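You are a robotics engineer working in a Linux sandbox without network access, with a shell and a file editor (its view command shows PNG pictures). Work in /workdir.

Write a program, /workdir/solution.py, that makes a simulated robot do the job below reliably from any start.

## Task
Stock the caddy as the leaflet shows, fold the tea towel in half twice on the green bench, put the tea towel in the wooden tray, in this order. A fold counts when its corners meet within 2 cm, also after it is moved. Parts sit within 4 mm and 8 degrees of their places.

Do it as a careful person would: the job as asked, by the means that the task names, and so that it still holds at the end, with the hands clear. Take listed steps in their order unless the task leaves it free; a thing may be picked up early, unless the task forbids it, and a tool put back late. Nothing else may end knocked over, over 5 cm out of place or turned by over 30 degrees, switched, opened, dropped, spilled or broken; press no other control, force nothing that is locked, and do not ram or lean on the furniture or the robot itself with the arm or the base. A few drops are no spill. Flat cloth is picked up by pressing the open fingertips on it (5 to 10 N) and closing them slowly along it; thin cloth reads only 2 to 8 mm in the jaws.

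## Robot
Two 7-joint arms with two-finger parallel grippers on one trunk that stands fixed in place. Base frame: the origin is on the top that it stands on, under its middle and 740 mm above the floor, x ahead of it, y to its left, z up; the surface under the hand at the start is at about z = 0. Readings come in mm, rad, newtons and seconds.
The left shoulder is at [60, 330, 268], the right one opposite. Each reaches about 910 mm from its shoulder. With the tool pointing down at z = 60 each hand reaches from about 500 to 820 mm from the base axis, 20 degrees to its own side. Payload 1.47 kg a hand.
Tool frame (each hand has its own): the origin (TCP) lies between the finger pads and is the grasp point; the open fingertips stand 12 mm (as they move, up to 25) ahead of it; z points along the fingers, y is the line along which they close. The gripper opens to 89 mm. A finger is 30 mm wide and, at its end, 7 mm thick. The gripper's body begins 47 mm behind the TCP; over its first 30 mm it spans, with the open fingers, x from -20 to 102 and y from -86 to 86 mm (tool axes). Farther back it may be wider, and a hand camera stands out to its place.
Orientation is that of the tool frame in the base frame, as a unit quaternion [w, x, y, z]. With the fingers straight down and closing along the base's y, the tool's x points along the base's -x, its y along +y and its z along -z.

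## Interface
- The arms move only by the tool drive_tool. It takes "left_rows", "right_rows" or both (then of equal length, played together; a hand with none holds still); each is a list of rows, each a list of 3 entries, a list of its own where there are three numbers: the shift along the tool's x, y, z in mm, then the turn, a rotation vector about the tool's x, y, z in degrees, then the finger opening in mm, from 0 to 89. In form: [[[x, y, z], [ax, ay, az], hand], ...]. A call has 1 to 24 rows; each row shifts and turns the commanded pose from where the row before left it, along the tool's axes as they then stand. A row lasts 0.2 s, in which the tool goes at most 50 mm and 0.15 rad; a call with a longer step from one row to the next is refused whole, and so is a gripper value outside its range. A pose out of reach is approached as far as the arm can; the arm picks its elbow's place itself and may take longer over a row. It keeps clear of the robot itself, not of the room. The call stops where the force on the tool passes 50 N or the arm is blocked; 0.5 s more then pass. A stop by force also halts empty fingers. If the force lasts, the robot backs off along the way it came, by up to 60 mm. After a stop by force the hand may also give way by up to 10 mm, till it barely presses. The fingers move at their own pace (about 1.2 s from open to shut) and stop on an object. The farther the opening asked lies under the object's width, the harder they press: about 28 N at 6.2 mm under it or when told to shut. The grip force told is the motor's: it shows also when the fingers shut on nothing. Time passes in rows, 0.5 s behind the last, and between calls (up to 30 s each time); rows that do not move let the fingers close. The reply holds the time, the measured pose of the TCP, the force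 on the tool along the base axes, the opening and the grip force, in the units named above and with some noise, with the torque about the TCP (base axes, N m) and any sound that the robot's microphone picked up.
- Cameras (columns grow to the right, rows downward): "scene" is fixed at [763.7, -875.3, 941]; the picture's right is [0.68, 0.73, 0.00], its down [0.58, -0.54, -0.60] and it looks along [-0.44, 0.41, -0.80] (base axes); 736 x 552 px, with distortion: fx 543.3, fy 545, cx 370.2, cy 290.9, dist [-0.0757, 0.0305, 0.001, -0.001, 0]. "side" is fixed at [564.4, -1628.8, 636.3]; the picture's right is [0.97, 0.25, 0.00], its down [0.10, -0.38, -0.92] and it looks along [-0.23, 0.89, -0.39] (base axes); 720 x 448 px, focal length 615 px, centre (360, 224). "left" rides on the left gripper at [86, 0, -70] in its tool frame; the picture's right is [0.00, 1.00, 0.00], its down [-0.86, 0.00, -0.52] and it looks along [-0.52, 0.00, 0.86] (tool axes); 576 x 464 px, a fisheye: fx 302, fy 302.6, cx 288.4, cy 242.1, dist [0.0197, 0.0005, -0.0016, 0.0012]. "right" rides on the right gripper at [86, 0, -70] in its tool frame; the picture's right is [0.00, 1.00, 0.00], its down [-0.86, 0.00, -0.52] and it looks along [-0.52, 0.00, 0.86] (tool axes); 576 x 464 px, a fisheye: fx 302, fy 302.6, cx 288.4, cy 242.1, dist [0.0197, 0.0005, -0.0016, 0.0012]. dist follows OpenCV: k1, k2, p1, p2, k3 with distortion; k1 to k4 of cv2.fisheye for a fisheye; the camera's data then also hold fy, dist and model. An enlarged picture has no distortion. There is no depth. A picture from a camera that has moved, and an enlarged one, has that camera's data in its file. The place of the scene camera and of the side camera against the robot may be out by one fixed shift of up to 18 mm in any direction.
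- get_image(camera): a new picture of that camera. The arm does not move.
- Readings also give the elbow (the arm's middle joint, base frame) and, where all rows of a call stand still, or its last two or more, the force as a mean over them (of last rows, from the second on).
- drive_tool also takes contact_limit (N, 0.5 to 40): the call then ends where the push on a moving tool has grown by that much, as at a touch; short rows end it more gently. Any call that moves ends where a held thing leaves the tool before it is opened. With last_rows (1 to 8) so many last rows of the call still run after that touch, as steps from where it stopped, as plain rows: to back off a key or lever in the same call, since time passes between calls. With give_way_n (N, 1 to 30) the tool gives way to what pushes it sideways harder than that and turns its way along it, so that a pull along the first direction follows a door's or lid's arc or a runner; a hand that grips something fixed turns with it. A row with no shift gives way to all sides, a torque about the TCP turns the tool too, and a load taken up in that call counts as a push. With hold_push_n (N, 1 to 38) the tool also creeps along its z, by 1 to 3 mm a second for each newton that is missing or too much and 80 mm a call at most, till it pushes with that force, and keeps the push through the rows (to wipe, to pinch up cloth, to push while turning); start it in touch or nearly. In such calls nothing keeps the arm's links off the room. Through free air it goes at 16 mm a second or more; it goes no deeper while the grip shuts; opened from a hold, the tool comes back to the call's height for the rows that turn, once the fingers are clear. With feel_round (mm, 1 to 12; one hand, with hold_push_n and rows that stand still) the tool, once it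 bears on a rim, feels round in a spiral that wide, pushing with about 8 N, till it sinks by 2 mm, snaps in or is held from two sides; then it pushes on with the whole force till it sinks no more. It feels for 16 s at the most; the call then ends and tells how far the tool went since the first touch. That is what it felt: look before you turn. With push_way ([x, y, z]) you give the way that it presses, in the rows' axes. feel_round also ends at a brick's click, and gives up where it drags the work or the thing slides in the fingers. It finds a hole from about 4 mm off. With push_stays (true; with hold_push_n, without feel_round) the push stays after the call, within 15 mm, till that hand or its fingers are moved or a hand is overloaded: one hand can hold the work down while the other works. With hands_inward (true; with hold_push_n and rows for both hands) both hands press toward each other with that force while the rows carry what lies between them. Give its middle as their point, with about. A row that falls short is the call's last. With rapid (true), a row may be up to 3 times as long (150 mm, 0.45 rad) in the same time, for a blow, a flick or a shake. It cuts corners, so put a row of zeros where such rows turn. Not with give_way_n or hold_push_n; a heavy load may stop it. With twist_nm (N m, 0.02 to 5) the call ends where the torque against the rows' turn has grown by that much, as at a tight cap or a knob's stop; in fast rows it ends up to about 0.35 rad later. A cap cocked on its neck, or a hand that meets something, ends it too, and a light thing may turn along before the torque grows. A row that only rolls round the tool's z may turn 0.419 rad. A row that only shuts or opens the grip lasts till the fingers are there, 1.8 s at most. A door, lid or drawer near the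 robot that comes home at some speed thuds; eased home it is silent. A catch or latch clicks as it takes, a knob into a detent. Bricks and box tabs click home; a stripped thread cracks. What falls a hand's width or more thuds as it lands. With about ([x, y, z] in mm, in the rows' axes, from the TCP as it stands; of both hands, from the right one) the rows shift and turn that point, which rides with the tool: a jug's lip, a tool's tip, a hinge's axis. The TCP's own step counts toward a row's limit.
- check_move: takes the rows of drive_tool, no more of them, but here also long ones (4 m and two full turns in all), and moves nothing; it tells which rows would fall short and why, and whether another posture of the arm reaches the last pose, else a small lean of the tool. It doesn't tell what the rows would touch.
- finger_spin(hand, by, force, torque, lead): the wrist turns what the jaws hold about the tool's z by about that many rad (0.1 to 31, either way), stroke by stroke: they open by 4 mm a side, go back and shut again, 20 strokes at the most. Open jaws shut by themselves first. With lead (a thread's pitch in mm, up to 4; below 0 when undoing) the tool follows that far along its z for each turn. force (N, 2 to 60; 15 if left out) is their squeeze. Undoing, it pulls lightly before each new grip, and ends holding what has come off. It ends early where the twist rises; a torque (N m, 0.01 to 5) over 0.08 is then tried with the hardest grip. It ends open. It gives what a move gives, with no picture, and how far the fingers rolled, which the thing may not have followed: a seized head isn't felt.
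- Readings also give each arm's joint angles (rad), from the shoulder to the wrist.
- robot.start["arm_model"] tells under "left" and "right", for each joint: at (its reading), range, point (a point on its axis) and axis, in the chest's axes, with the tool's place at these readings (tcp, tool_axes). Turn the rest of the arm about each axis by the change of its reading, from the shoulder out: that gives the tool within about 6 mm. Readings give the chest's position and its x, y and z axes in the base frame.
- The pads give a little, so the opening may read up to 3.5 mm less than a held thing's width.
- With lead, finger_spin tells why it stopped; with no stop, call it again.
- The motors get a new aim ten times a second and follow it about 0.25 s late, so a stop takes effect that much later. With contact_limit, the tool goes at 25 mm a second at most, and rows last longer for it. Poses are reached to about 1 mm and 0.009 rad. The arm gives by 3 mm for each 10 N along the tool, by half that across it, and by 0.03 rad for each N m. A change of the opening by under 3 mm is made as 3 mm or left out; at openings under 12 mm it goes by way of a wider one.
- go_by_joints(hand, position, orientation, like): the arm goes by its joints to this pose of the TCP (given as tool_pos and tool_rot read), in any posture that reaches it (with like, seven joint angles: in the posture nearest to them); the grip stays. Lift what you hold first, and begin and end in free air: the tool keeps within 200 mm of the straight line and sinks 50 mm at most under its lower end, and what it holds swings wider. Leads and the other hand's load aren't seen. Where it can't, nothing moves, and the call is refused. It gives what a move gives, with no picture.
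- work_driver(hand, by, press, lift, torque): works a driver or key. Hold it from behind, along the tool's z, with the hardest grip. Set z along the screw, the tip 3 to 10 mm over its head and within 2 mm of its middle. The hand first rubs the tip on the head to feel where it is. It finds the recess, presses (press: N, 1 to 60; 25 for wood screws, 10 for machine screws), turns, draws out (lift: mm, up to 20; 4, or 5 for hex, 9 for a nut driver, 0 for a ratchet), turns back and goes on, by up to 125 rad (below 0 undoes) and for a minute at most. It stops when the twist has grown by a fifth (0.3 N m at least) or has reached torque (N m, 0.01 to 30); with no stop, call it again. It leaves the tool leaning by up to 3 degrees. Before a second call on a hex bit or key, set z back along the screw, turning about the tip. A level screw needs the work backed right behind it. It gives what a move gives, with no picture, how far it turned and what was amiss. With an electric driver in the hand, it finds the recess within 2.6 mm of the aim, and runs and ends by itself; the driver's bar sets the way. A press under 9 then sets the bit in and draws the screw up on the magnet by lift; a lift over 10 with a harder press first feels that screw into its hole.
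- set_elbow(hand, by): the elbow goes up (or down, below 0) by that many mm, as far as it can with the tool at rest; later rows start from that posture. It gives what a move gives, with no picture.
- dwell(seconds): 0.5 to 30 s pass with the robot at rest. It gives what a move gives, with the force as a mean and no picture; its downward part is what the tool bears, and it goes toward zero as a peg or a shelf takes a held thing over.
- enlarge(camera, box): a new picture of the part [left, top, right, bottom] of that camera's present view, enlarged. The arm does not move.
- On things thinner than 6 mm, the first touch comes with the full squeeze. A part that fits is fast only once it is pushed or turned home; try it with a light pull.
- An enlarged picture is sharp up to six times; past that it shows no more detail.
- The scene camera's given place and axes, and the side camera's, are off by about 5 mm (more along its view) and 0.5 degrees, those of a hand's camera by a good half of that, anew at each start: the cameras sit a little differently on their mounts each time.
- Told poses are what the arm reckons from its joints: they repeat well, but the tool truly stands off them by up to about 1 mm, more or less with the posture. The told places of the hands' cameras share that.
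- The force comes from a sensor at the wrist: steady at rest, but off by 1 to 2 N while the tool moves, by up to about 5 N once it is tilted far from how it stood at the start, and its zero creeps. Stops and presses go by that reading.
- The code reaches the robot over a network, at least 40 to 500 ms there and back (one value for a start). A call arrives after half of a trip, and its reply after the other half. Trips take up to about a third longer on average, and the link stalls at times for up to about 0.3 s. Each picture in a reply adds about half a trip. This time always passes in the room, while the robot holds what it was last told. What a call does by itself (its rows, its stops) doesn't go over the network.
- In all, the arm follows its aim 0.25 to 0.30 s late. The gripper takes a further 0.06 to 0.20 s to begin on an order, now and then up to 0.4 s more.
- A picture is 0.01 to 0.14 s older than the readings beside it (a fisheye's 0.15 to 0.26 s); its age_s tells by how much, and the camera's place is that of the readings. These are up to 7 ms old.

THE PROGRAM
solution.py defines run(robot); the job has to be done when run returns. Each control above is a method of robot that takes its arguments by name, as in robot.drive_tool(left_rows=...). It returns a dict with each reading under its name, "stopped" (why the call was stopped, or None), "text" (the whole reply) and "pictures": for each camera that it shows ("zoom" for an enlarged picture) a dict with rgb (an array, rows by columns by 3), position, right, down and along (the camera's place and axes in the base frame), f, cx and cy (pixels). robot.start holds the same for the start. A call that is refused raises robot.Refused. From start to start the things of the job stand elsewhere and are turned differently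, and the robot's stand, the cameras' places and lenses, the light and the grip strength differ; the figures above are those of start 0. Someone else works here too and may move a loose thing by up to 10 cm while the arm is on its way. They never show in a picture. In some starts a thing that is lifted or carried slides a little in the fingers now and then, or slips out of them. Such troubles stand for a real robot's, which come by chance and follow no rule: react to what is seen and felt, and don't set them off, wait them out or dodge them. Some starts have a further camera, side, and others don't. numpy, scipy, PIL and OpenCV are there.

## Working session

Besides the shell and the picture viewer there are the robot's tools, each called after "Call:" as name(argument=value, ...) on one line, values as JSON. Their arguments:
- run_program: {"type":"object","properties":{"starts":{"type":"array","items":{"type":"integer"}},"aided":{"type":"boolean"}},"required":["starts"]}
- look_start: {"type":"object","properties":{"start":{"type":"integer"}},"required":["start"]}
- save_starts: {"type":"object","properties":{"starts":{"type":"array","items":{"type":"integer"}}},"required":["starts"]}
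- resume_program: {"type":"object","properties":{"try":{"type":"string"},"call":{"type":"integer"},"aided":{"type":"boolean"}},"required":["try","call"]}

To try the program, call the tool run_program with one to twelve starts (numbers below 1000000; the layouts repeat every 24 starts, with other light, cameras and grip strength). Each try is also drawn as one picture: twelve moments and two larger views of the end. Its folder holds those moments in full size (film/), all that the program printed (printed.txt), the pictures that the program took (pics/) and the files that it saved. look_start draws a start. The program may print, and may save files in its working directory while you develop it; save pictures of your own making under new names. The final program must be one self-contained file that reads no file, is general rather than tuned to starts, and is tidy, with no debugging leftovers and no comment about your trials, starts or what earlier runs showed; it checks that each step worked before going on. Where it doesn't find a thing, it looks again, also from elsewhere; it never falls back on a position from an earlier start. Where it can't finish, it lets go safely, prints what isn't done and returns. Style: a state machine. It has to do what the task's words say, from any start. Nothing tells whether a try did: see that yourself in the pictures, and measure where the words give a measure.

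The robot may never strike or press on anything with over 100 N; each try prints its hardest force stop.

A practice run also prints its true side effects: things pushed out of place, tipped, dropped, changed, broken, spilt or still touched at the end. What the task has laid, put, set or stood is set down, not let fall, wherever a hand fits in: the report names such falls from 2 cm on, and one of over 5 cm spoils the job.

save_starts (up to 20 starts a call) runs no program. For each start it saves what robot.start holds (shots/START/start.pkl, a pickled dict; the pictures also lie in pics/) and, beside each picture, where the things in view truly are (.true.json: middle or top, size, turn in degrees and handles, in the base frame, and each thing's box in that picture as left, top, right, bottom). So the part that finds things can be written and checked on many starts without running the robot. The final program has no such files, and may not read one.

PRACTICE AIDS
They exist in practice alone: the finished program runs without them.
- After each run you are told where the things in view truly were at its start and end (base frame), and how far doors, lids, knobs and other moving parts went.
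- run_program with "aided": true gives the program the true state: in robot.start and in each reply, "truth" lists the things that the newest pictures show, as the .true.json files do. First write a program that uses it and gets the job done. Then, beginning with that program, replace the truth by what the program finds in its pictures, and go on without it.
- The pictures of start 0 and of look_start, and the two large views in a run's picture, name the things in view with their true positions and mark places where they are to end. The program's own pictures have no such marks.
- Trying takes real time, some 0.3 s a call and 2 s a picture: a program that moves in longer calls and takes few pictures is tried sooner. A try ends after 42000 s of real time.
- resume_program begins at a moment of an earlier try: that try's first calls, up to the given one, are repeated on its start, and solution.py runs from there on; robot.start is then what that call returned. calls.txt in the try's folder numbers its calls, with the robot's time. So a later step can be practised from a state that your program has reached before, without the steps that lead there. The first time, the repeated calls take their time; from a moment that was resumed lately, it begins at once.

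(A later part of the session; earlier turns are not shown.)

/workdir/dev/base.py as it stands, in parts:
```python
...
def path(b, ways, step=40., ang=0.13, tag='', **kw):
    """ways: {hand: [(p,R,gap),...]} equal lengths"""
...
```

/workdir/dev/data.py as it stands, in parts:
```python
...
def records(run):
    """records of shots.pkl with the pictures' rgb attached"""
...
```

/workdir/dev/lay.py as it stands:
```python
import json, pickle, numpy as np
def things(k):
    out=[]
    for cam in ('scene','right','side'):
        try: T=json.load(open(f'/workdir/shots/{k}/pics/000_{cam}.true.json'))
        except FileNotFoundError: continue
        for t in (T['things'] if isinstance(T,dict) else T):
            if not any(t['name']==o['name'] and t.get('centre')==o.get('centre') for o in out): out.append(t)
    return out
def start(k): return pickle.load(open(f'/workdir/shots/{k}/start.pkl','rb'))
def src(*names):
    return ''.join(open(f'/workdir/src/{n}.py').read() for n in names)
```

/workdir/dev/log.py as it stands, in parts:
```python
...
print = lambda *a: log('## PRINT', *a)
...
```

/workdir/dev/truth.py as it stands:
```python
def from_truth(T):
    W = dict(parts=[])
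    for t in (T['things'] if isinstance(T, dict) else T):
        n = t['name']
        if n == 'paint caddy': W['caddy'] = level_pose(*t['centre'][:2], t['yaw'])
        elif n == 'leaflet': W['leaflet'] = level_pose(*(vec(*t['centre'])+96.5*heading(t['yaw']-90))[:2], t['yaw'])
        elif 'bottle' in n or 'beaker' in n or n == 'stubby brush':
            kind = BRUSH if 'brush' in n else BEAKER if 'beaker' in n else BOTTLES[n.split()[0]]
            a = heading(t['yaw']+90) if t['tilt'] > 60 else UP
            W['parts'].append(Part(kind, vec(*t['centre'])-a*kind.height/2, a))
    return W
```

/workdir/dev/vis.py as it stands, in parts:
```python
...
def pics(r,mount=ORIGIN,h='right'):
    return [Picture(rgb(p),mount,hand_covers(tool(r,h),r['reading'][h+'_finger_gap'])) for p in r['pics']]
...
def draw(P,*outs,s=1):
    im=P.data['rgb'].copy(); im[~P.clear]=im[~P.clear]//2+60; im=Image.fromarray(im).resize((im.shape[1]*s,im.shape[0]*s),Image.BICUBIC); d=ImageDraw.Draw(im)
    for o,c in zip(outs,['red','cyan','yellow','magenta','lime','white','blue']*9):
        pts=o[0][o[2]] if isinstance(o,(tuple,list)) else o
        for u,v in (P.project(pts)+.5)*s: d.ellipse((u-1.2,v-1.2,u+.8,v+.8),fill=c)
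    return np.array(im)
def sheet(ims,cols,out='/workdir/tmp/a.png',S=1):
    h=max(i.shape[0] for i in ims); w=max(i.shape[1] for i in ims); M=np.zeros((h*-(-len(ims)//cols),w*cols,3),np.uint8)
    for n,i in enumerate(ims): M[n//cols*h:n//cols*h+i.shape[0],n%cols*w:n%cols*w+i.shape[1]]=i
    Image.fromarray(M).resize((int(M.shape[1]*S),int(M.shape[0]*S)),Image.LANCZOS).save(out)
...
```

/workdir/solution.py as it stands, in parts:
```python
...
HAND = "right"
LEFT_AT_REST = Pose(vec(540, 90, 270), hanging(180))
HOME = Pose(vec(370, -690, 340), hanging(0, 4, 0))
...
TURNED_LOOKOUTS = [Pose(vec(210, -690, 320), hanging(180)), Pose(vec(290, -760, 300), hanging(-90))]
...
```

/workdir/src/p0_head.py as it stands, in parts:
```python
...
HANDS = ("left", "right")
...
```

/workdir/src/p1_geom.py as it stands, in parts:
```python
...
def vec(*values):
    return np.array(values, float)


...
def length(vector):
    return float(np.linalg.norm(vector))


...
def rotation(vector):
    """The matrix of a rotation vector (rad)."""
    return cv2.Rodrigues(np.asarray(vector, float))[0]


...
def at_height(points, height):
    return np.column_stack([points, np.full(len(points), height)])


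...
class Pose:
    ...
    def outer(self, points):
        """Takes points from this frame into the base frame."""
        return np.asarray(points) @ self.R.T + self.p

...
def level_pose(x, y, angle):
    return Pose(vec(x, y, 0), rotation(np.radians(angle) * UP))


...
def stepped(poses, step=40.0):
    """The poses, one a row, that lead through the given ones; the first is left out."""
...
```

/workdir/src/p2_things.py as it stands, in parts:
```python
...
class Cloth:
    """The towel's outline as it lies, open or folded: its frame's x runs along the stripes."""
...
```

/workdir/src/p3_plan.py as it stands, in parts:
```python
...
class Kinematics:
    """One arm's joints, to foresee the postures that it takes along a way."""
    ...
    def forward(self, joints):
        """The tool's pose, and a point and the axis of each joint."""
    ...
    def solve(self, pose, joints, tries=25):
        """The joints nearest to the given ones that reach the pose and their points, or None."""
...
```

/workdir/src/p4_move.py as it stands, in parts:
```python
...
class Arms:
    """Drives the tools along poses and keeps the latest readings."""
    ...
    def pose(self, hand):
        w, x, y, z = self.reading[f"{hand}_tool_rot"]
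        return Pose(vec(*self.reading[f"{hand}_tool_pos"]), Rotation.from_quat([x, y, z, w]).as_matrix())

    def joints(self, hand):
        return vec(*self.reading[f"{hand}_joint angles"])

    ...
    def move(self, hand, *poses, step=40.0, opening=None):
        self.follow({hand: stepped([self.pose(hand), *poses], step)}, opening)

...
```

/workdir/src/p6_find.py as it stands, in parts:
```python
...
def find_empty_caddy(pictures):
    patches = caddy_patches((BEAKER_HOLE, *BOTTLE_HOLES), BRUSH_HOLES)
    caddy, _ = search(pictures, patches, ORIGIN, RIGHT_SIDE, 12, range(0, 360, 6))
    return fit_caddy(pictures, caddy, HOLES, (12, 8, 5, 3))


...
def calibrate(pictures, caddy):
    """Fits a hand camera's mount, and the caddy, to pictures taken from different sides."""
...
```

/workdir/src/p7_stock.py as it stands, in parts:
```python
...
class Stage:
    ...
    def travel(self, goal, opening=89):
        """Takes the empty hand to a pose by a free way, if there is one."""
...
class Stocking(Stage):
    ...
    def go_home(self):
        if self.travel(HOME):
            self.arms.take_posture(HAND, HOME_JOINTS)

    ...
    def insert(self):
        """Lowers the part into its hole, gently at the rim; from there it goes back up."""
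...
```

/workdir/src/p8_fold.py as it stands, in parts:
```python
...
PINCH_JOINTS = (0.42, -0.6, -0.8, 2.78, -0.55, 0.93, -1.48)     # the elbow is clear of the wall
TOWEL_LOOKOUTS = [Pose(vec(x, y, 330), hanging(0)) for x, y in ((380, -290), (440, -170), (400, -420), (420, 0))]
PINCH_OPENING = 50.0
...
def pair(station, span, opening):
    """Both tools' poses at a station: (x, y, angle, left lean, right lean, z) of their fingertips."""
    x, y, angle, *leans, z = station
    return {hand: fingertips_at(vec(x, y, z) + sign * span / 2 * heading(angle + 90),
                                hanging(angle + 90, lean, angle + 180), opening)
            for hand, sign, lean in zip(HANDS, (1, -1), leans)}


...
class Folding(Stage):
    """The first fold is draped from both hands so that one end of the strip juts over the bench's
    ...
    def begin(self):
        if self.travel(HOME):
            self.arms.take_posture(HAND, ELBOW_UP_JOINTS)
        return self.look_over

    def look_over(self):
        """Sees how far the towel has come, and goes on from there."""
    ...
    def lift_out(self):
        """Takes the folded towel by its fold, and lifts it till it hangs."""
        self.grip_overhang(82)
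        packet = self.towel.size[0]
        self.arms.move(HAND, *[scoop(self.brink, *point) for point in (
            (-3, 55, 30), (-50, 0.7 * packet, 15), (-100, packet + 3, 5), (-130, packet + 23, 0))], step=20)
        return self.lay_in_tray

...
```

```bash
cd /workdir && cat dev/base2.py dev/exp6.py dev/exp7.py
```

```text
import numpy as np, cv2
from scipy.spatial.transform import Rotation as Rot
BOTH = ('left', 'right')
def V(*a): return np.array(a, float)
def quat_to_mat(q): return Rot.from_quat([q[1], q[2], q[3], q[0]]).as_matrix()
def down(yaw=0.0): return Rot.from_euler('z', yaw, degrees=True).as_matrix() @ np.diag([-1., 1., -1.])
def lean(az, t): return Rot.from_rotvec(np.radians(t)*np.array([-np.sin(np.radians(az)), np.cos(np.radians(az)), 0])).as_matrix()
def dirv(a): return V(np.cos(np.radians(a)), np.sin(np.radians(a)), 0)
def ext(g): return np.sqrt(55**2-(g/2-8.2)**2)-30
def tip(p, R, g): return (V(*p)-R[:, 2]*ext(g), R, g)
def log(*a):
    with open('log.txt', 'a') as f: print(*a, file=f)
def project(pic, P):
    P = np.atleast_2d(np.array(P, float)) - np.array(pic['position'])
    c = P @ np.array([pic['right'], pic['down'], pic['along']]).T
    fy = pic.get('fy', pic['f']); m = pic.get('model')
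    if m == 'fisheye':
        r = np.hypot(c[:, 0], c[:, 1]); t = np.arctan2(r, c[:, 2]); k = pic['dist']
        s = t*(1+k[0]*t**2+k[1]*t**4+k[2]*t**6+k[3]*t**8)/np.maximum(r, 1e-9)
        x, y = c[:, 0]*s, c[:, 1]*s
    else:
        x, y = c[:, 0]/c[:, 2], c[:, 1]/c[:, 2]
        if m == 'radial':
            k1, k2, p1, p2, k3 = pic['dist']; r2 = x*x+y*y; g = 1+k1*r2+k2*r2**2+k3*r2**3
            x, y = x*g+2*p1*x*y+p2*(r2+2*x*x), y*g+p1*(r2+2*y*y)+2*p2*x*y
    return np.c_[pic['f']*x+pic['cx'], fy*y+pic['cy']]
class B:
    def __init__(s, robot):
        s.r = robot; s.last = robot.start
        s.gap = {h: min(89., robot.start[h+'_finger_gap']) for h in BOTH}
        s.pics = {}
    def pose(s, h): return V(*s.last[h+'_tool_pos']), quat_to_mat(s.last[h+'_tool_rot'])
    def go(s, ways, step=40., ang=0.13, gstep=99, tag='', start=None, **kw):
        """ways: list of {hand: (p,R,gap)}"""
        hs = list(ways[0]); cur = {h: start[h] if start else (*s.pose(h), s.gap[h]) for h in hs}; rows = {h: [] for h in hs}
        for w in ways:
            n = int(max([1]+[np.ceil(max(np.linalg.norm(w[h][0]-cur[h][0])/step, Rot.from_matrix(cur[h][1].T@w[h][1]).magnitude()/ang, abs(w[h][2]-cur[h][2])/gstep)) for h in hs]))
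            for h in hs:
                p0, R0, g0 = cur[h]; p1, R1, g1 = w[h]; rv = Rot.from_matrix(R0.T@R1).as_rotvec()
                for i in range(n):
                    Ri = R0 @ Rot.from_rotvec(rv*i/n).as_matrix()
                    rows[h].append([(Ri.T@(p1-p0)/n).tolist(), np.degrees(rv/n).tolist(), float(g0+(g1-g0)*(i+1)/n if gstep < 99 else g1)])
                cur[h] = w[h]; s.gap[h] = g1
        N = len(rows[hs[0]]); k = int(np.ceil(N/np.ceil(N/24)))
        for i in range(0, N, k):
            s.last = s.r.drive_tool(**{h+'_rows': rows[h][i:i+k] for h in hs}, **kw)
            if s.last['stopped']: break
        r = s.last
        log(tag, r['clock'], r['stopped'], *[f"{h[0]}: err {(s.pose(h)[0]-cur[h][0]).round(1).tolist()} {np.degrees(Rot.from_matrix(s.pose(h)[1].T@cur[h][1]).magnitude()):.1f}deg F{r[h+'_wrist_force']} gap {r[h+'_finger_gap']}({r[h+'_finger_force']})" for h in hs])
        log('      ', *[f"{h[0]} {r[h+'_tool_pos']} q{r[h+'_joint angles']}" for h in hs])
        if r['stopped'] and 'blocked' in r['stopped']: raise RuntimeError(r['stopped'])
        return r
    def elbow(s, h, by=150):
        s.last = s.r.set_elbow(hand=h, by=by); log('elbow', s.last['clock'], s.last['stopped'], s.last[h+'_joint angles'], s.last[h+'_tool_pos'])
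    def shift(s, d, hs=BOTH, gap=None, **kw):
        return s.go([{h: (s.pose(h)[0]+V(*d), s.pose(h)[1], s.gap[h] if gap is None else gap) for h in hs}], **kw)
    def zoom(s, cam, P, half):
        if cam not in s.pics: s.pics[cam] = s.r.start.get('pictures', {}).get(cam) or s.r.get_image(camera=cam)['pictures'][cam]
        pic = s.pics[cam]; u, v = project(pic, P)[0]; h, w = pic['rgb'].shape[:2]; hv = half*h/w
        u = np.clip(u, half, w-half); v = np.clip(v, hv, h-hv)
        return s.r.enlarge(camera=cam, box=[int(u-half), int(v-hv), int(u+half), int(v+hv)])
    def corners(s, tag, r=None):
        r = r or s.r.get_image(camera='scene')
        for t in r['truth']['things'] if isinstance(r['truth'], dict) else r['truth']:
            if t['name'] == 'tea towel':
                c = np.array(t['own_corners']); d = np.linalg.norm(c[:, None]-c[None], axis=2)
                log('##', tag, c.astype(int).tolist(), 'd01 %.0f d23 %.0f max %.0f' % (d[0, 1], d[2, 3], d.max()), 'top', t['top_z'], 'open', t['lies_open'], 'mid', t['centre'])
                return c
IDS = {(384.7, -72.2, 345.2): 0, (459.4, -56.3, 230.6): 1, (454.8, -86.5, 271.0): 2, (455.0, -85.5, 288.8): 3, (462.4, -22.4, 311.7): 4, (462.9, -5.9, 307.7): 5, (387.0, -60.1, 293.4): 6, (390.0, -34.9, 312.4): 7, (462.8, -18.5, 276.0): 8, (461.7, -29.6, 340.3): 9, (388.5, -48.7, 296.2): 10, (463.3, -8.0, 352.5): 11, (454.8, -85.1, 288.8): 12, (461.8, -26.7, 299.6): 13, (454.3, -89.9, 270.9): 14, (389.9, -36.6, 279.3): 15, (458.0, -69.3, 231.5): 16, (389.5, -41.6, 303.5): 17, (491.8, -80.0, 231.0): 18, (462.8, -6.6, 269.2): 19, (518.0, -4.3, 277.6): 20, (462.8, -7.0, 345.6): 21, (388.4, -52.2, 322.3): 22, (389.7, -41.6, 280.7): 23, (456.2, -79.1, 282.1): 24, (389.3, -44.1, 312.6): 25, (506.5, -12.8, 284.2): 26,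 (389.1, -43.9, 308.2): 27}
def start_id(robot):
    p = np.array(robot.start["left_tool_pos"])
    return IDS[min(IDS, key=lambda k: np.abs(p-k).sum())]
DRY = False
UP = 14 if DRY else 0
HALF = 135
def W(c, a, z, g, tl=0, tr=0):
    n = dirv(a+90); c = V(c[0], c[1], z+UP)
    return {'left': tip(c+HALF*n, lean(a+180, tl)@down(a+270), g), 'right': tip(c-HALF*n, lean(a+180, tr)@down(a+270), g)}
def push(n): return {} if DRY else dict(hold_push_n=n)
def joints(b, h, p, R, like):
    b.last = b.r.go_by_joints(hand=h, position=p.tolist(), orientation=np.roll(Rot.from_matrix(R).as_quat(), 1).tolist(), like=like)
    log('## joints', b.last['clock'], b.last['stopped'], b.last[h+'_joint angles'], b.last[h+'_tool_pos'])
def fold1(b, x):
    g = 50; C0 = (306.5, -303); a0 = -1.0
    b.go([{'right': (V(300,-650,300), down(60), g), 'left': (V(460,-80,250), down(60), g)}, {'right': (V(340,-550,220), down(180), g), 'left': (V(400,-120,200), down(180), g)}, W((340,-303),a0,110,g)], tag='over')
    joints(b, 'right', *W((340,-303),a0,110,g)['right'][:2], [0.42,-0.6,-0.8,2.78,-0.55,0.93,-1.48])
    b.go([W(C0,a0,40,g), W(C0,a0,10,g)], tag='over')
    b.go([W(C0,a0,1,g)], step=5, tag='touch')
    b.go([W(C0,a0,1,g)]*3+[W(C0,a0,1,q) for q in np.linspace(g,0,9)[1:]]+[W(C0,a0,1,0)]*2, start=W(C0,a0,1,g), **push(8), tag='## pinch1')
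    b.shift((0,0,14), step=7)
    y0 = -243
    b.go([W((315,-303),a0,55,0), W((360,-298),-2,105,0), W((430,-275),-16,133,0), W((470,-230),-34,133,0,4,0), W((480,-185),-52,133,0,10,8), W((455,-150),-70,133,0,16,18), W((395,-170),-86,133,0,22,26), W((x,y0-5),-90,131,0,22,28)], step=22, ang=.08, tag='hang')
    b.go([W((x,y0),-90,122,0,22,28), W((x,y0+62),-90,70,0,20,22), W((x,y0+120),-90,12,0,16,16)], step=12, tag='laid')
    b.go([W((x,y0+120),-90,12,24,16,16)], gstep=8)
    b.go([W((x,y0+138),-90,70,24,16,16), W((x+60,y0+130),-90,110,24,8,8)])
    b.go([{'left': (V(520,230,220), down(190), 24)}])
def face(x, y, z, g, T):
    """(x, z): the outer fingertip"""
    u = V(np.cos(np.radians(T)), 0, -np.sin(np.radians(T)))
    return {'right': tip(V(x, y, z+2*UP)-u*g/2, lean(0, T)@down(90), g)}
def look(b, tag):
    return b.corners(tag, b.r.get_image(camera='right'))
def grasp(b, xo, y, T, G, tag):
    b.go([face(xo+16,y,110,G,10), face(xo+16,y,50,G,T)], tag='edge'); look(b, tag+'0')
    b.go([face(xo+8,y,-30,G,T)], step=25)
    b.go([face(xo-22,y,-30,G,T)], step=7)
    b.go([face(xo-20,y,-10,G,T), face(xo-20,y,6,G,T)], step=6); b.r.get_image(camera='right')
    b.go([face(xo-20,y,6,G*f,T) for f in np.linspace(1,0,8)[1:]]+[face(xo-20,y,6,0,T)]*2, tag='## '+tag)
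    look(b, tag); b.zoom('side', (xo-25,y,10), 40)
def fold2(b, c, v):
    xo = c[:2,0].mean(); y = c[:2,1].mean()+68; T = v['T']
    grasp(b, xo, y, T, 72, 'gripA')
    b.go([face(xo+15,y,35,0,30), face(610,y,75,0,14), face(650,y,98,0,5)], step=16, tag='pull')
    c = b.corners('pulled', b.zoom('side', (520,y,40), 90))
    if DRY: c = V([660,-240,120],[660,-240,120],[350,-240,0],[350,-240,0])
    xp = 650+max(0, 364-c[2:,0].mean())
    b.go([face(xp,y,98,0,5)], step=10)
    c2 = look(b, 'pulled2')
    if not DRY: c = c2
    xB = c[2:,0].mean(); y2 = y+c[2:,1].mean()-c[:2,1].mean(); xl = xB+v['d']; Z = v['Z']; E = v['E']
    b.go([face(615,y,Z-18,0,0), face(545,y,Z,0,-6), face(480,y2,Z-25,0,-10)], step=18, tag='top')
    b.corners('top', b.zoom('side', (480,y,60), 75)); b.r.get_image(camera='right')
    b.go([face(xl+v['m'],y2,75,0,E), face(xl+10,y2,30,0,E), face(xl,y2,12,0,E)], step=12, tag='laid2')
    b.corners('laid2', b.zoom('side', (450,y,25), 60)); b.r.get_image(camera='right')
    R = lean(0,E)@down(90); p = face(xl,y2,12,0,E)['right'][0]-2*R[:,2]*0
    b.go([{'right': (p, R, 16)}], gstep=8)
    b.go([{'right': (p-R[:,2]*40+V(-8,0,0), R, 16)}], step=10)
    b.go([face(440,y2,130,60,0)])
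def transfer(b, c, v):
    xo = c[:,0].mean()+177; y = c[:,1].mean()+68
    grasp(b, xo, y, v['T'], 82, 'gripF')
    b.go([face(xo-30,y,50,0,30), face(470,y,125,0,15), face(420,y,180,0,5), face(390,y+20,200,0,0)], step=18, tag='lifted')
    b.go([face(300,-20,200,0,8), face(240,10,190,0,15)], step=20, tag='## hang')
    b.corners('hang', b.zoom('side', (240,10,110), 75)); b.r.get_image(camera='right')
    x0 = v['x0']
    b.go([face(x0,10,162,0,18), face(x0+78,10,95,0,22), face(385,10,22,0,22)], step=12, tag='in')
    b.corners('in', b.zoom('scene', (320,10,20), 60))
    p, R, _ = face(385,10,22,0,22)['right']
    b.go([{'right': (p, R, 22)}], gstep=8)
    b.go([{'right': (p-R[:,2]*45+V(5,0,0), R, 22)}], step=10)
    b.go([face(400,10,200,22,0)])
    b.corners('tray', b.zoom('scene', (320,10,20), 60)); b.r.get_image(camera='right')
def run(robot):
    b = B(robot)
    D = dict(T=42, d=26, Z=165, E=-15, x0=232, x=362, m=36)
    v = dict(D, **{2: {}, 8: dict(Z=150, m=48), 14: dict(x0=222, x=356), 4: dict(Z=178, m=22)}[start_id(robot)]); log('## variant', v)
    fold1(b, v['x'])
    c = b.corners('fold1', b.zoom('side', (354,-180,0), 110))
    if DRY: c = V([545,-240,0],[545,-240,0],[182,-240,0],[182,-240,0])
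    fold2(b, c, v)
    c = b.corners('fold2', b.zoom('side', (450,-200,0), 55)); b.r.get_image(camera='right')
    if DRY: c = V(*[[364,-240,0]]*4)
    if np.ptp(c[:,:2], axis=0).max() < 45: transfer(b, c, v)
def grasp(b, xo, y, T, G, tag, zc=12):
    xt = max(xo-21, 526)
    b.go([face(xo+16,y,110,G,10), face(xo+16,y,50,G,T), face(xo+8,y,-22,G,T)], step=30, tag='edge')
    b.go([face(xt,y,-24,G,T), face(xt,y,-8,G,T), face(xt,y,zc,G,T)], step=7)
    b.go([face(xt,y,zc,G*f,T) for f in np.linspace(1,0,8)[1:]]+[face(xt,y,zc,0,T)]*2, tag='## '+tag)
    b.corners(tag, b.zoom('side', (xo-25,y,10), 40))
def transfer(b, c, v):
    xo = c[:,0].mean()+177; y = c[:,1].mean()+v['off']; yt = 10-68+v['off']
    grasp(b, xo, y, 42, 82, 'gripF')
    b.go([face(xo-30,y,55,0,30), face(470,y,125,0,15), face(420,y,180,0,5), face(390,y+20,200,0,0), face(300,yt-30,200,0,8), face(235,yt,195,0,12)], step=20, tag='## hang')
    b.corners('hang', b.zoom('side', (240,10,110), 75))
    x0 = v['x0']; T = v['T']; xe, ze = v['end']
    b.go([face(x0,yt,170,0,14), face(x0+70,yt,112,0,22), face(xe-25,yt,ze+15,0,T), face(xe,yt,ze,0,T)], step=12, tag='## in')
    b.corners('in', b.zoom('scene', (320,10,20), 60))
    p, R, _ = face(xe,yt,ze,0,T)['right']
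    b.go([{'right': (p, R, 22)}], gstep=8)
    b.go([{'right': (p-R[:,2]*45+V(5,0,0), R, 22)}], step=10)
    b.go([face(400,10,200,22,0)])
    b.corners('tray', b.zoom('scene', (320,10,20), 60))
def run(robot):
    b = B(robot); v = VARIANT; log('## variant', v)
    c = b.corners('fold2')
    if DRY: c = V(*[[364,-240,0]]*4)
    transfer(b, c, v)
```

```bash
cd /workdir && cat dev/vis.py dev/mock2.py tmp/v21.py; ls shots/0 shots/0/pics; ls runs | tail -30 | tr '\n' ' '
```

```text
import sys, time; sys.path.insert(0,'/workdir/dev')
from lay import *; from data import *
exec(''.join(open(f).read() for f in sorted(glob.glob('/workdir/src/p[0-8]*.py')))); exec(open('/workdir/dev/truth.py').read())
from PIL import ImageDraw
def tool(r,h='right'):
    w,x,y,z=r['reading'][h+'_tool_rot']; return Pose(vec(*r['reading'][h+'_tool_pos']),Rotation.from_quat([x,y,z,w]).as_matrix())
def pics(r,mount=ORIGIN,h='right'):
    return [Picture(rgb(p),mount,hand_covers(tool(r,h),r['reading'][h+'_finger_gap'])) for p in r['pics']]
PAL=np.array([(0,160,0),(255,255,255),(20,20,20),(200,140,80),(110,60,20),(255,230,0),(255,120,0),(220,0,40),(150,0,220),(0,130,255)],float)
def classes(P):
    L=P.likeness; im=L@PAL[:L.shape[2]]+(1-L.sum(2,keepdims=True))*vec(128,128,128); im[~P.clear]*=.5; return im.astype(np.uint8)
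def draw(P,*outs,s=1):
    im=P.data['rgb'].copy(); im[~P.clear]=im[~P.clear]//2+60; im=Image.fromarray(im).resize((im.shape[1]*s,im.shape[0]*s),Image.BICUBIC); d=ImageDraw.Draw(im)
    for o,c in zip(outs,['red','cyan','yellow','magenta','lime','white','blue']*9):
        pts=o[0][o[2]] if isinstance(o,(tuple,list)) else o
        for u,v in (P.project(pts)+.5)*s: d.ellipse((u-1.2,v-1.2,u+.8,v+.8),fill=c)
    return np.array(im)
def sheet(ims,cols,out='/workdir/tmp/a.png',S=1):
    h=max(i.shape[0] for i in ims); w=max(i.shape[1] for i in ims); M=np.zeros((h*-(-len(ims)//cols),w*cols,3),np.uint8)
    for n,i in enumerate(ims): M[n//cols*h:n//cols*h+i.shape[0],n%cols*w:n%cols*w+i.shape[1]]=i
    Image.fromarray(M).resize((int(M.shape[1]*S),int(M.shape[0]*S)),Image.LANCZOS).save(out)
CAL=pickle.load(open('/workdir/tmp/cal.pkl','rb')) if os.path.exists('/workdir/tmp/cal.pkl') else {}
def mount(k): return Pose(*CAL[k][2:])
def kind_of(n): return BRUSH if n=='brush' else BEAKER if n=='beaker' else BOTTLES[n.split()[0]]
def unplain(x):
    if isinstance(x,tuple) and x and isinstance(x[0],str):
        if x[0]=='Pose': return Pose(x[1],x[2])
        if x[0]=='Part': return Part(kind_of(x[1]),x[2],x[3])
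        if x[0]=='Hole': return HOLES[x[1]]
        if x[0]=='Kind': return kind_of(x[1])
    if isinstance(x,dict): return {unplain(k):unplain(v) for k,v in x.items()}
    if isinstance(x,list): return [unplain(v) for v in x]
    return x
def job(r,cls=None):
    S=(cls or Stocking).__new__(cls or Stocking); vars(S).update(unplain(pickle.loads(r['job']))); return S
def rpics(r): return pics(r,Pose(*r['mount']))
np.set_printoptions(suppress=True,precision=2,linewidth=200)
"""kinematic mock on the Kinematics class of solution.py: python3 dev/mock2.py start"""
import sys, os, json; sys.path.insert(0,'/workdir/dev')
from lay import *
os.chdir('/workdir/tmp'); open('log.txt','w')
exec(open('/workdir/solution.py').read())
class Mock:
    class Refused(Exception): pass
    def __init__(s, k):
        s.start = start(k); s.start['truth'] = things(k); s.start['text'] = ''; s.st = dict(s.start); s.t = 0; s.n = 0
        s.K = {h: Kinematics(s.start, h) for h in HANDS}; s.q = {h: vec(*s.start[h+'_joint angles']) for h in HANDS}
        s.P = {h: s.K[h].forward(s.q[h])[0] for h in HANDS}
    def reply(s):
        for h in HANDS:
            s.st[h+'_tool_pos'] = s.P[h].p.round(1).tolist(); s.st[h+'_tool_rot'] = np.roll(Rotation.from_matrix(s.P[h].R).as_quat(),1).round(4).tolist(); s.st[h+'_joint angles'] = s.q[h].round(3).tolist()
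            s.st[h+'_elbow'] = s.K[h].forward(s.q[h])[1][3].round().tolist()
        s.st['stopped'] = None; s.st['clock'] = round(s.t,1); return dict(s.st)
    def go_by_joints(s, hand, position, orientation, like=None):
        s.P[hand] = Pose(vec(*position), Rotation.from_quat(np.roll(orientation,-1)).as_matrix()); s.q[hand] = s.K[hand].solve(s.P[hand], vec(*like), 100)[0]; return s.reply()
    def drive_tool(s, left_rows=None, right_rows=None, **kw):
        s.n += 1
        for h, rows in (('left', left_rows), ('right', right_rows)):
            for d, a, g in rows or []:
                assert length(d) <= 50 and length(np.radians(a)) <= .15
                s.P[h] = Pose(s.P[h].outer(d), s.P[h].R@rotation(np.radians(a))); s.st[h+'_finger_gap'] = {5:12,18:25,43:50}.get(g,g)
                r = s.K[h].solve(s.P[h], s.q[h])
                if r is None: print('unreachable', s.n, s.P[h].p.round())
                else: s.q[h] = r[0]
                s.t += .2
        if VERB: print(s.n, s.P['right'].p.round(), s.q['right'].round(2), s.K['right'].forward(s.q['right'])[1][2:6].round().tolist())
        return s.reply()
    def get_image(s, camera): return dict(pictures={camera: s.start['pictures'][camera]}, truth=s.start['truth'])
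    def enlarge(s, **k): return {}
VERB = len(sys.argv) > 2
run(Mock(int(sys.argv[1])))
exec(open('/workdir/dev/vis.py').read())
ims=[]
for run in sorted(glob.glob('runs/020_*')):
  R=records(run); V=pics(R[0])[:1]+pics(R[1])[:1]+pics(R[2])[:1]; c0,m,f=calibrate(V,find_empty_caddy(V)[0])
  V=pics(R[5],m)[:1]; t=time.time(); e=find_front_edge(V); print(e and (e.p,angle_of(e.R[:,0])),time.time()-t)
  tw=find_towel(V,e,2); print(tw and (tw.pose.p,angle_of(tw.pose.R[:,0]),tw.size),time.time()-t)
  tr,f=find_tray(V); print(tr.p,angle_of(tr.R[:,0]),f,time.time()-t)
shots/0:
pics
start.pkl

shots/0/pics:
000_left.json
000_left.png
000_left.true.json
000_right.json
000_right.png
000_right.true.json
000_scene.json
000_scene.png
000_scene.true.json
000_side.json
000_side.png
000_side.true.json
012_start2 012_start4 012_start5 012_start8 013_start14 013_start2 013_start4 013_start8 014_start8 015_start8 016_start3 016_start9 017_start3 017_start9 018_start1 018_start10 018_start13 018_start15 018_start16 018_start19 018_start20 018_start4 018_start5 018_start6 018_start7 018_start9 019_start2 020_start1 020_start3 020_start9 
```

```bash
cd /workdir && cat > dev/mock3.py <<'EOF'
"""kinematic mock of Folding with nominal vision: python3 dev/mock3.py start [v]"""
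import sys, os, json, glob; sys.path.insert(0,'/workdir/dev')
from lay import *
os.chdir('/workdir/tmp')
exec(''.join(open(f).read() for f in sorted(glob.glob('/workdir/src/p[0-9]*.py'))))
np.set_printoptions(suppress=True,precision=2,linewidth=200)
class Mock:
    class Refused(Exception): pass
    def __init__(s, k):
        s.start = start(k); s.st = dict(s.start); s.t = 0; s.n = 0
        s.K = {h: Kinematics(s.start, h) for h in HANDS}; s.q = {h: vec(*s.start[h+'_joint angles']) for h in HANDS}
        s.P = {h: s.K[h].forward(s.q[h])[0] for h in HANDS}
    def reply(s):
        for h in HANDS:
            s.st[h+'_tool_pos'] = s.P[h].p.round(1).tolist(); s.st[h+'_tool_rot'] = np.roll(Rotation.from_matrix(s.P[h].R).as_quat(),1).round(4).tolist(); s.st[h+'_joint angles'] = s.q[h].round(3).tolist()
        s.st['stopped'] = None; s.st['clock'] = round(s.t,1); return dict(s.st)
    def go_by_joints(s, hand, position, orientation, like=None):
        s.P[hand] = Pose(vec(*position), Rotation.from_quat(np.roll(orientation,-1)).as_matrix()); s.q[hand] = s.K[hand].solve(s.P[hand], vec(*like), 100)[0]; print('   joints', s.q[hand]); return s.reply()
    def drive_tool(s, left_rows=None, right_rows=None, **kw):
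        s.n += 1
        for h, rows in (('left', left_rows), ('right', right_rows)):
            if not rows: continue
            sl, ex, ey, bad, jump = 9, 999, -999, 0, 0
            for d, a, g in rows:
                assert length(d) <= 50 and length(np.radians(a)) <= .15, (d, a)
                s.P[h] = Pose(s.P[h].outer(d), s.P[h].R@rotation(np.radians(a))); s.st[h+'_finger_gap'] = g or 2.5
                r = s.K[h].solve(s.P[h], s.q[h], 60)
                if r is None: bad += 1
                else:
                    jump = max(jump, np.abs(r[0]-s.q[h]).max()); s.q[h] = r[0]; k = np.minimum(r[0]-s.K[h].range[:,0], s.K[h].range[:,1]-r[0])
                    if k.min() < sl: sl, j = k.min(), k.argmin()
                    ex = min(ex, r[1][2:4,0].min()); ey = max(ey, r[1][2:6,1].max())
            if VERB or bad or sl < .1 or ex < -90 or ey > 400: print('  ', s.n, h, len(rows), s.P[h].p.round(), s.q[h].round(2), 'slack %.2f(j%d) ex %d ey %d jump %.2f' % (sl, j+1, ex, ey, jump), 'BAD %d' % bad if bad else '')
        s.t += .2*len(left_rows or right_rows)+.7
        return s.reply()
VERB = len(sys.argv) > 2
robot = Mock(int(sys.argv[1])); arms = Arms(robot)
class E:
    def look(s): return None
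S = Stocking(arms, E(), Kinematics(robot.start, HAND))
arms.move("left", LEFT_HALF_TURNED, LEFT_AT_REST)
for p in TURNED_LOOKOUTS+[HOME]: assert S.travel(p)
S.go_home()
F = Folding(S); done = []
find_front_edge = lambda v: level_pose(520, 0, 0)
find_tray = fit_tray = lambda *a: (level_pose(320, 10, 0), 1)
def find_towel(v, e, h):
    return [Cloth(level_pose(303, -302, 88.6), vec(363, 283)), Cloth(level_pose(369, -175, 0), vec(363, 141)), Cloth(level_pose(460, -175, 0), vec(182, 141))][F.folds] if 'lay_in_tray' not in done else Cloth(level_pose(320, 10, 0), vec(182, 141))
fit_towel = lambda v, t, *a: (t, 1)
agreement = lambda *a: 1
find_near_end = lambda p, e, w: (e, 1)
st = F.begin
while st:
    print(st.__name__, round(robot.t)); done.append(st.__name__); st = st()
EOF
python3 dev/mock3.py 0 v
```

```text
   1 left 14 [510.  71. 270.] [ 0.69  0.15 -0.18  1.75  0.03  1.25 -1.07] slack 0.89(j7) ex 81 ey 309 jump 0.08 
   2 left 14 [530. 221. 230.] [ 0.6   0.05 -0.37  1.99  0.02  1.11  0.22] slack 1.17(j4) ex 70 ey 322 jump 0.09 
   3 right 5 [ 210. -690.  320.] [-1.41 -0.31  0.2   2.09  0.06  1.36  1.91] slack 1.04(j4) ex 45 ey -240 jump 0.06 
   4 right 15 [ 290. -760.  300.] [-1.26  0.03  0.18  1.8  -0.01  1.31  0.5 ] slack 1.09(j4) ex 45 ey -248 jump 0.10 
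   5 right 15 [ 370. -690.  340.] [-1.15  0.03  0.32  1.68 -0.06  1.48 -0.82] slack 1.36(j4) ex 61 ey -333 jump 0.09 
   joints [ 0.46  0.62 -1.74  1.65  0.54  1.63 -1.29]
begin 16
   joints [-0.92  0.03  0.08  1.68 -0.05  1.48 -0.83]
look_over 16
   6 right 15 [ 380. -290.  330.] [-0.6  -0.64  0.52  2.23  0.3   1.49 -0.2 ] slack 0.93(j4) ex -84 ey -228 jump 0.08 
pinch 20Traceback (most recent call last):
  File "/workdir/dev/mock3.py", line 54, in <module>
    print(st.__name__, round(robot.t)); done.append(st.__name__); st = st()
                                                                       ~~^^
  File "<string>", line 1643, in pinch
Trouble: there is no way to the towel
```

```bash
cd /workdir && cat > tmp/k1.py <<'EOF'
import sys; sys.argv=['x','0']
src=open('/workdir/dev/mock3.py').read().split('st = F.begin')[0]
exec(src)
F.begin()
K=F.kinematics
def show(poses,q):
    for p in poses:
        r=K.solve(p,q); 
        if r is None: print('none'); return
        q,pts=r; print(p.p.round(),q.round(2),pts[2:4,0].round(),pts[3:,2].round())
    return q
F.look_over(); F.open_size=vec(363,283)
hi=pair(vec(343,-302,-1.4,0,0,110),F.span,50)['right']
show(stepped([arms.pose(HAND),hi]),arms.joints(HAND))
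r=K.solve(hi,vec(*PINCH_JOINTS),100); print(r[0],r[1].round())
EOF
python3 tmp/k1.py; grep -A3 -E "over|joints" runs/013_start2/log.txt | head -30 | cut -c1-250
```

```text
   joints [ 0.46  0.62 -1.74  1.65  0.54  1.63 -1.29]
   joints [-0.92  0.03  0.08  1.68 -0.05  1.48 -0.83]
[ 377. -301.  315.] [-0.57 -0.65  0.49  2.29  0.29  1.45 -0.33] [-88. -44.] [530. 561. 561. 464.]
[ 374. -313.  300.] [-0.55 -0.65  0.45  2.34  0.27  1.4  -0.46] [-91. -47.] [531. 546. 546. 449.]
[ 371. -324.  284.] [-0.52 -0.65  0.42  2.4   0.25  1.35 -0.59] [-93. -49.] [531. 531. 531. 434.]
[ 368. -335.  269.] [-0.5  -0.64  0.38  2.45  0.23  1.31 -0.72] [-94. -50.] [532. 516. 516. 419.]
[ 364. -347.  254.] [-0.48 -0.64  0.35  2.49  0.21  1.26 -0.86] [-94. -51.] [533. 501. 501. 404.]
[ 361. -358.  239.] [-0.46 -0.63  0.31  2.54  0.19  1.21 -0.99] [-94. -50.] [535. 485. 485. 388.]
[ 358. -369.  224.] [-0.44 -0.61  0.27  2.58  0.17  1.16 -1.12] [-92. -49.] [537. 470. 470. 373.]
[ 355. -381.  208.] [-0.43 -0.6   0.24  2.62  0.15  1.11 -1.25] [-90. -47.] [539. 455. 455. 358.]
[ 352. -392.  193.] [-0.42 -0.58  0.2   2.66  0.12  1.06 -1.39] [-86. -43.] [542. 440. 440. 343.]
[ 349. -403.  178.] [-0.41 -0.56  0.16  2.69  0.1   1.   -1.52] [-82. -38.] [545. 425. 425. 328.]
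[ 346. -415.  163.] [-0.4  -0.53  0.11  2.72  0.07  0.94 -1.65] [-75. -32.] [548. 410. 410. 312.]
[ 343. -426.  148.] [-0.4  -0.49  0.07  2.75  0.04  0.89 -1.79] [-68. -24.] [551. 394. 394. 297.]
[ 340. -437.  132.] [-0.39 -0.45  0.03  2.77  0.02  0.83 -1.92] [-59. -15.] [555. 379. 379. 282.]
[ 0.41 -0.62 -0.8   2.74 -0.54  0.94 -1.49] [[  60. -330.  268.]
 [  60. -330.  268.]
 [ -97. -399.  506.]
 [ -54. -421.  528.]
 [ 263. -442.  380.]
 [ 263. -442.  380.]
 [ 339. -437.  283.]]
over 8.8 None r: err [-0.5, -0.2, 0.0] 0.4deg F[0.3, 0.2, 0.2] gap 50.0(0.1) l: err [0.1, 0.3, 1.5] 0.4deg F[-0.1, -0.2, 0.4] gap 50.0(0.2)
       r [337.1, -438.2, 132.4] q[-0.342, -0.461, -0.028, 2.775, -0.024, 0.827, -1.909] l [342.5, -167.7, 133.9] q[1.4, 0.464, -0.403, 1.74, 0.213, 0.981, 2.473]
## joints 10.4 None [0.389, -0.62, -0.775, 2.747, -0.534, 0.939, -1.501] [337.1, -437.8, 132.6]
over 11.6 None l: err [0.4, -0.7, -0.3] 0.2deg F[-0.1, -0.2, -0.2] gap 50.0(0.1) r: err [0.9, -0.0, 0.0] 0.3deg F[0.1, 0.4, 0.1] gap 50.0(0.0)
       l [309.3, -168.7, 32.1] q[1.412, 0.588, -0.333, 1.868, 0.278, 0.731, 2.477] r [305.0, -438.0, 32.4] q[0.41, -0.332, -0.997, 2.93, -0.623, 0.478, -1.545]
touch 12.6 None l: err [0.3, 0.4, 1.0] 0.2deg F[-0.3, 0.3, 2.6] gap 50.0(0.1) r: err [0.1, -0.3, 0.7] 0.3deg F[-0.4, 1.0, 6.0] gap 50.0(0.4)
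       l [309.2, -167.6, 24.4] q[1.408, 0.6, -0.328, 1.873, 0.284, 0.712, 2.471] r [304.2, -438.3, 24.1] q[0.438, -0.281, -1.026, 2.937, -0.604, 0.422, -1.562]
```

```bash
cd /workdir && sed -i 's/((380, -290), (440, -170), (400, -420), (420, 0))/((400, -280), (440, -170), (400, -420), (420, 0))/' src/p8_fold.py && python3 dev/mock3.py 0 v 2>&1 | tail -n +7
```

```text
begin 16
   joints [-0.92  0.03  0.08  1.68 -0.05  1.48 -0.83]
look_over 16
   6 right 15 [ 400. -280.  330.] [-0.6  -0.57  0.56  2.18  0.29  1.46 -0.15] slack 0.97(j4) ex -69 ey -239 jump 0.08 
pinch 20
   7 right 15 [ 340. -437.  132.] [-0.4  -0.45  0.03  2.77  0.02  0.82 -1.93] slack 0.39(j4) ex -85 ey -242 jump 0.12 
   joints [ 0.41 -0.62 -0.8   2.74 -0.54  0.94 -1.49]
   8 left 17 [ 347. -167.  132.] [ 1.15  0.44 -0.11  1.74  0.06  0.96  2.55] slack 0.50(j7) ex 69 ey 323 jump 0.18 
   9 left 4 [ 312. -167.   32.] [ 1.19  0.56 -0.09  1.88  0.07  0.71  2.6 ] slack 0.45(j7) ex 111 ey 212 jump 0.06 
   9 right 4 [ 305. -437.   32.] [ 0.44 -0.34 -1.03  2.93 -0.66  0.49 -1.5 ] slack 0.23(j4) ex -92 ey -371 jump 0.19 
   10 left 2 [ 312. -167.   23.] [ 1.18  0.58 -0.09  1.88  0.08  0.69  2.6 ] slack 0.46(j7) ex 119 ey 183 jump 0.01 
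   10 right 2 [ 305. -437.   23.] [ 0.48 -0.28 -1.07  2.93 -0.64  0.42 -1.52] slack 0.23(j4) ex -20 ey -367 jump 0.03 
   11 left 15 [ 312. -167.   25.] [ 1.18  0.57 -0.09  1.88  0.08  0.7   2.6 ] slack 0.46(j7) ex 119 ey 182 jump 0.00 
   11 right 15 [ 305. -437.   25.] [ 0.47 -0.3  -1.06  2.93 -0.64  0.44 -1.52] slack 0.23(j4) ex -16 ey -367 jump 0.01 
   12 left 2 [ 312. -167.   39.] [ 1.19  0.55 -0.09  1.88  0.07  0.72  2.6 ] slack 0.45(j7) ex 117 ey 189 jump 0.01 
   12 right 2 [ 305. -437.   39.] [ 0.41 -0.39 -1.    2.92 -0.68  0.53 -1.49] slack 0.23(j4) ex -40 ey -371 jump 0.05 
drape 35
   13 left 18 [ 561. -109.  158.] [ 0.76  0.65 -0.05  1.36  0.03  1.02  1.55] slack 0.46(j7) ex 111 ey 211 jump 0.08 
   13 right 18 [ 384. -313.  158.] [ 0.52 -0.48 -0.45  2.68 -0.32  0.89 -0.54] slack 0.26(j4) ex -89 ey -328 jump 0.12 
   14 left 18 [ 505. -239.  154.] [0.68 0.76 0.25 1.29 0.11 0.82 0.77] slack 1.30(j2) ex 191 ey 249 jump 0.08 
   14 right 18 [ 234. -237.  153.] [ 0.6  -0.61  0.25  2.8  -0.21  1.29  0.87] slack 0.36(j4) ex -78 ey -118 jump 0.14 
   15 left 15 [ 505. -116.   35.] [0.54 0.69 0.23 1.74 0.12 0.55 0.61] slack 1.30(j2) ex 214 ey 234 jump 0.04 
   15 right 15 [ 234. -116.   35.] [ 0.62 -0.06  0.36  2.74 -0.2   0.71  1.15] slack 0.35(j4) ex -71 ey -115 jump 0.04 
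   16 left 3 [ 505. -116.   36.] [0.54 0.69 0.23 1.74 0.12 0.55 0.61] slack 1.37(j2) ex 219 ey 234 jump 0.00 
   16 right 3 [ 234. -116.   36.] [ 0.62 -0.06  0.36  2.74 -0.2   0.71  1.15] slack 0.42(j4) ex 45 ey -115 jump 0.00 
   17 left 5 [ 565. -110.  135.] [0.57 0.71 0.16 1.33 0.   1.02 0.69] slack 1.35(j2) ex 192 ey 258 jump 0.18 
   17 right 5 [ 294. -110.  135.] [ 0.59 -0.29  0.22  2.61 -0.04  0.92  0.82] slack 0.46(j4) ex -10 ey -94 jump 0.11 
   18 left 9 [530. 220. 230.] [ 0.22  0.04  0.01  1.99 -0.    1.11  0.23] slack 1.17(j4) ex 72 ey 327 jump 0.13 
look_over 53
   19 right 10 [ 440. -170.  330.] [ 0.45 -0.23 -0.05  1.99 -0.01  1.38  0.41] slack 0.58(j4) ex -26 ey -138 jump 0.08 
pull_out 56
   20 right 15 [ 534. -175.  133.] [ 0.39  0.32 -0.11  1.88  0.09  1.11  1.81] slack 1.15(j4) ex 7 ey -192 jump 0.09 
   21 right 5 [ 551. -175.   87.] [ 0.26  0.98 -0.07  1.01  0.2   1.88  1.76] slack 1.06(j4) ex 174 ey -188 jump 0.24 
   22 right 3 [ 543. -175.   15.] [ 0.27  1.05 -0.07  1.1   0.2   1.72  1.74] slack 1.01(j2) ex 297 ey -187 jump 0.06 
   23 right 6 [ 513. -175.   14.] [ 0.29  0.93 -0.07  1.33  0.21  1.61  1.73] slack 1.03(j2) ex 284 ey -187 jump 0.04 
   24 right 6 [ 513. -175.   49.] [ 0.29  0.86 -0.07  1.33  0.21  1.67  1.74] slack 1.14(j2) ex 273 ey -187 jump 0.01 
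   25 right 10 [ 545. -175.   30.] [ 0.27  1.03 -0.07  1.09  0.2   1.75  1.74] slack 1.03(j2) ex 277 ey -187 jump 0.04 
   26 right 12 [ 672. -175.  122.] [ 0.34  0.73 -0.14  1.29  0.12  1.21  1.75] slack 1.10(j2) ex 237 ey -187 jump 0.07 
   27 right 13 [ 484. -175.  149.] [ 0.52 -0.05 -0.15  2.4  -0.12  0.64  2.03] slack 0.76(j4) ex 46 ey -189 jump 0.11 
fold_back 75
   28 right 13 [ 389. -175.   36.] [ 0.44  0.01 -0.08  2.78 -0.71  0.14  2.63] slack 0.38(j4) ex 35 ey -210 jump 0.10 
   29 right 3 [ 389. -175.   36.] [ 0.44  0.01 -0.08  2.78 -0.71  0.14  2.63] slack 0.38(j4) ex 63 ey -241 jump 0.00 
   30 right 5 [ 370. -175.   79.] [ 0.53 -0.23 -0.08  2.86 -0.45  0.3   2.44] slack 0.30(j4) ex 3 ey -233 jump 0.07 
   31 right 2 [ 370. -175.  149.] [ 0.61 -0.46 -0.1   2.8  -0.31  0.6   2.32] slack 0.32(j4) ex -47 ey -226 jump 0.15 
look_over 82
   32 right 15 [ 440. -170.  330.] [ 0.99 -0.27 -0.51  1.99 -0.13  1.39  0.52] slack 0.41(j4) ex -45 ey -207 jump 0.13 
lift_out 86
   33 right 15 [ 529. -175.  131.] [ 0.85  0.37 -0.62  1.9   0.28  1.12  1.67] slack 1.14(j4) ex 21 ey -182 jump 0.08 
   34 right 5 [ 546. -175.   88.] [ 0.47  1.   -0.46  1.04  0.45  1.91  1.62] slack 1.06(j2) ex 157 ey -176 jump 0.22 
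   35 right 3 [ 538. -175.   16.] [ 0.49  1.07 -0.44  1.13  0.47  1.76  1.59] slack 0.99(j2) ex 280 ey -176 jump 0.05 
   36 right 7 [ 508. -175.   15.] [ 0.56  0.97 -0.46  1.34  0.47  1.67  1.57] slack 1.00(j2) ex 264 ey -174 jump 0.03 
   37 right 6 [ 508. -175.   50.] [ 0.57  0.91 -0.47  1.35  0.45  1.73  1.58] slack 1.10(j2) ex 254 ey -174 jump 0.01 
   38 right 10 [ 545. -175.   30.] [ 0.47  1.08 -0.44  1.07  0.47  1.81  1.6 ] slack 0.98(j2) ex 260 ey -175 jump 0.04 
   39 right 14 [ 390. -175.  229.] [ 1.03 -0.41 -0.53  2.39 -0.23  1.13  2.21] slack 0.77(j4) ex 0 ey -175 jump 0.17 
lay_in_tray 103
   40 right 15 [237.  10. 224.] [ 1.3  -0.2  -0.29  2.25  0.13  1.2   2.54] slack 0.52(j7) ex 3 ey -48 jump 0.04 
   41 right 23 [401.  10.  60.] [ 0.87  0.78 -0.38  1.51  0.59  1.61  1.88] slack 0.52(j7) ex 44 ey -13 jump 0.07 
   42 right 3 [401.  10.  60.] [ 0.87  0.78 -0.38  1.51  0.59  1.61  1.88] slack 1.17(j7) ex 192 ey -13 jump 0.00 
   43 right 5 [436.  10.  94.] [ 0.81  0.83 -0.38  1.31  0.58  1.75  1.91] slack 1.15(j7) ex 195 ey -13 jump 0.04 
   44 right 2 [436.  10. 164.] [ 0.8   0.76 -0.39  1.24  0.56  1.88  1.97] slack 1.09(j7) ex 200 ey -17 jump 0.07 
look_over 116
   45 right 15 [ 440. -170.  330.] [ 0.86 -0.25 -0.41  1.99 -0.1   1.39  0.49] slack 1.17(j4) ex 13 ey -30 jump 0.12 
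```

```bash
cd /workdir && cat > tmp/v22.py <<'EOF'
exec(open('/workdir/dev/vis.py').read())
run='runs/020_start1'
R=records(run); V=pics(R[0])[:1]+pics(R[1])[:1]+pics(R[2])[:1]; c0,m,f=calibrate(V,find_empty_caddy(V)[0])
P=pics(R[5],m)[0]
print(P.camera.p)
line=lambda x,z: at_height([(x,y) for y in range(-900,100,40)],z)
a=draw(P,line(520,0),s=2)
sheet([a[:500,200:1100]],1)
EOF
python3 tmp/v22.py
```

```text
[ 476.73 -546.44  401.18]
```

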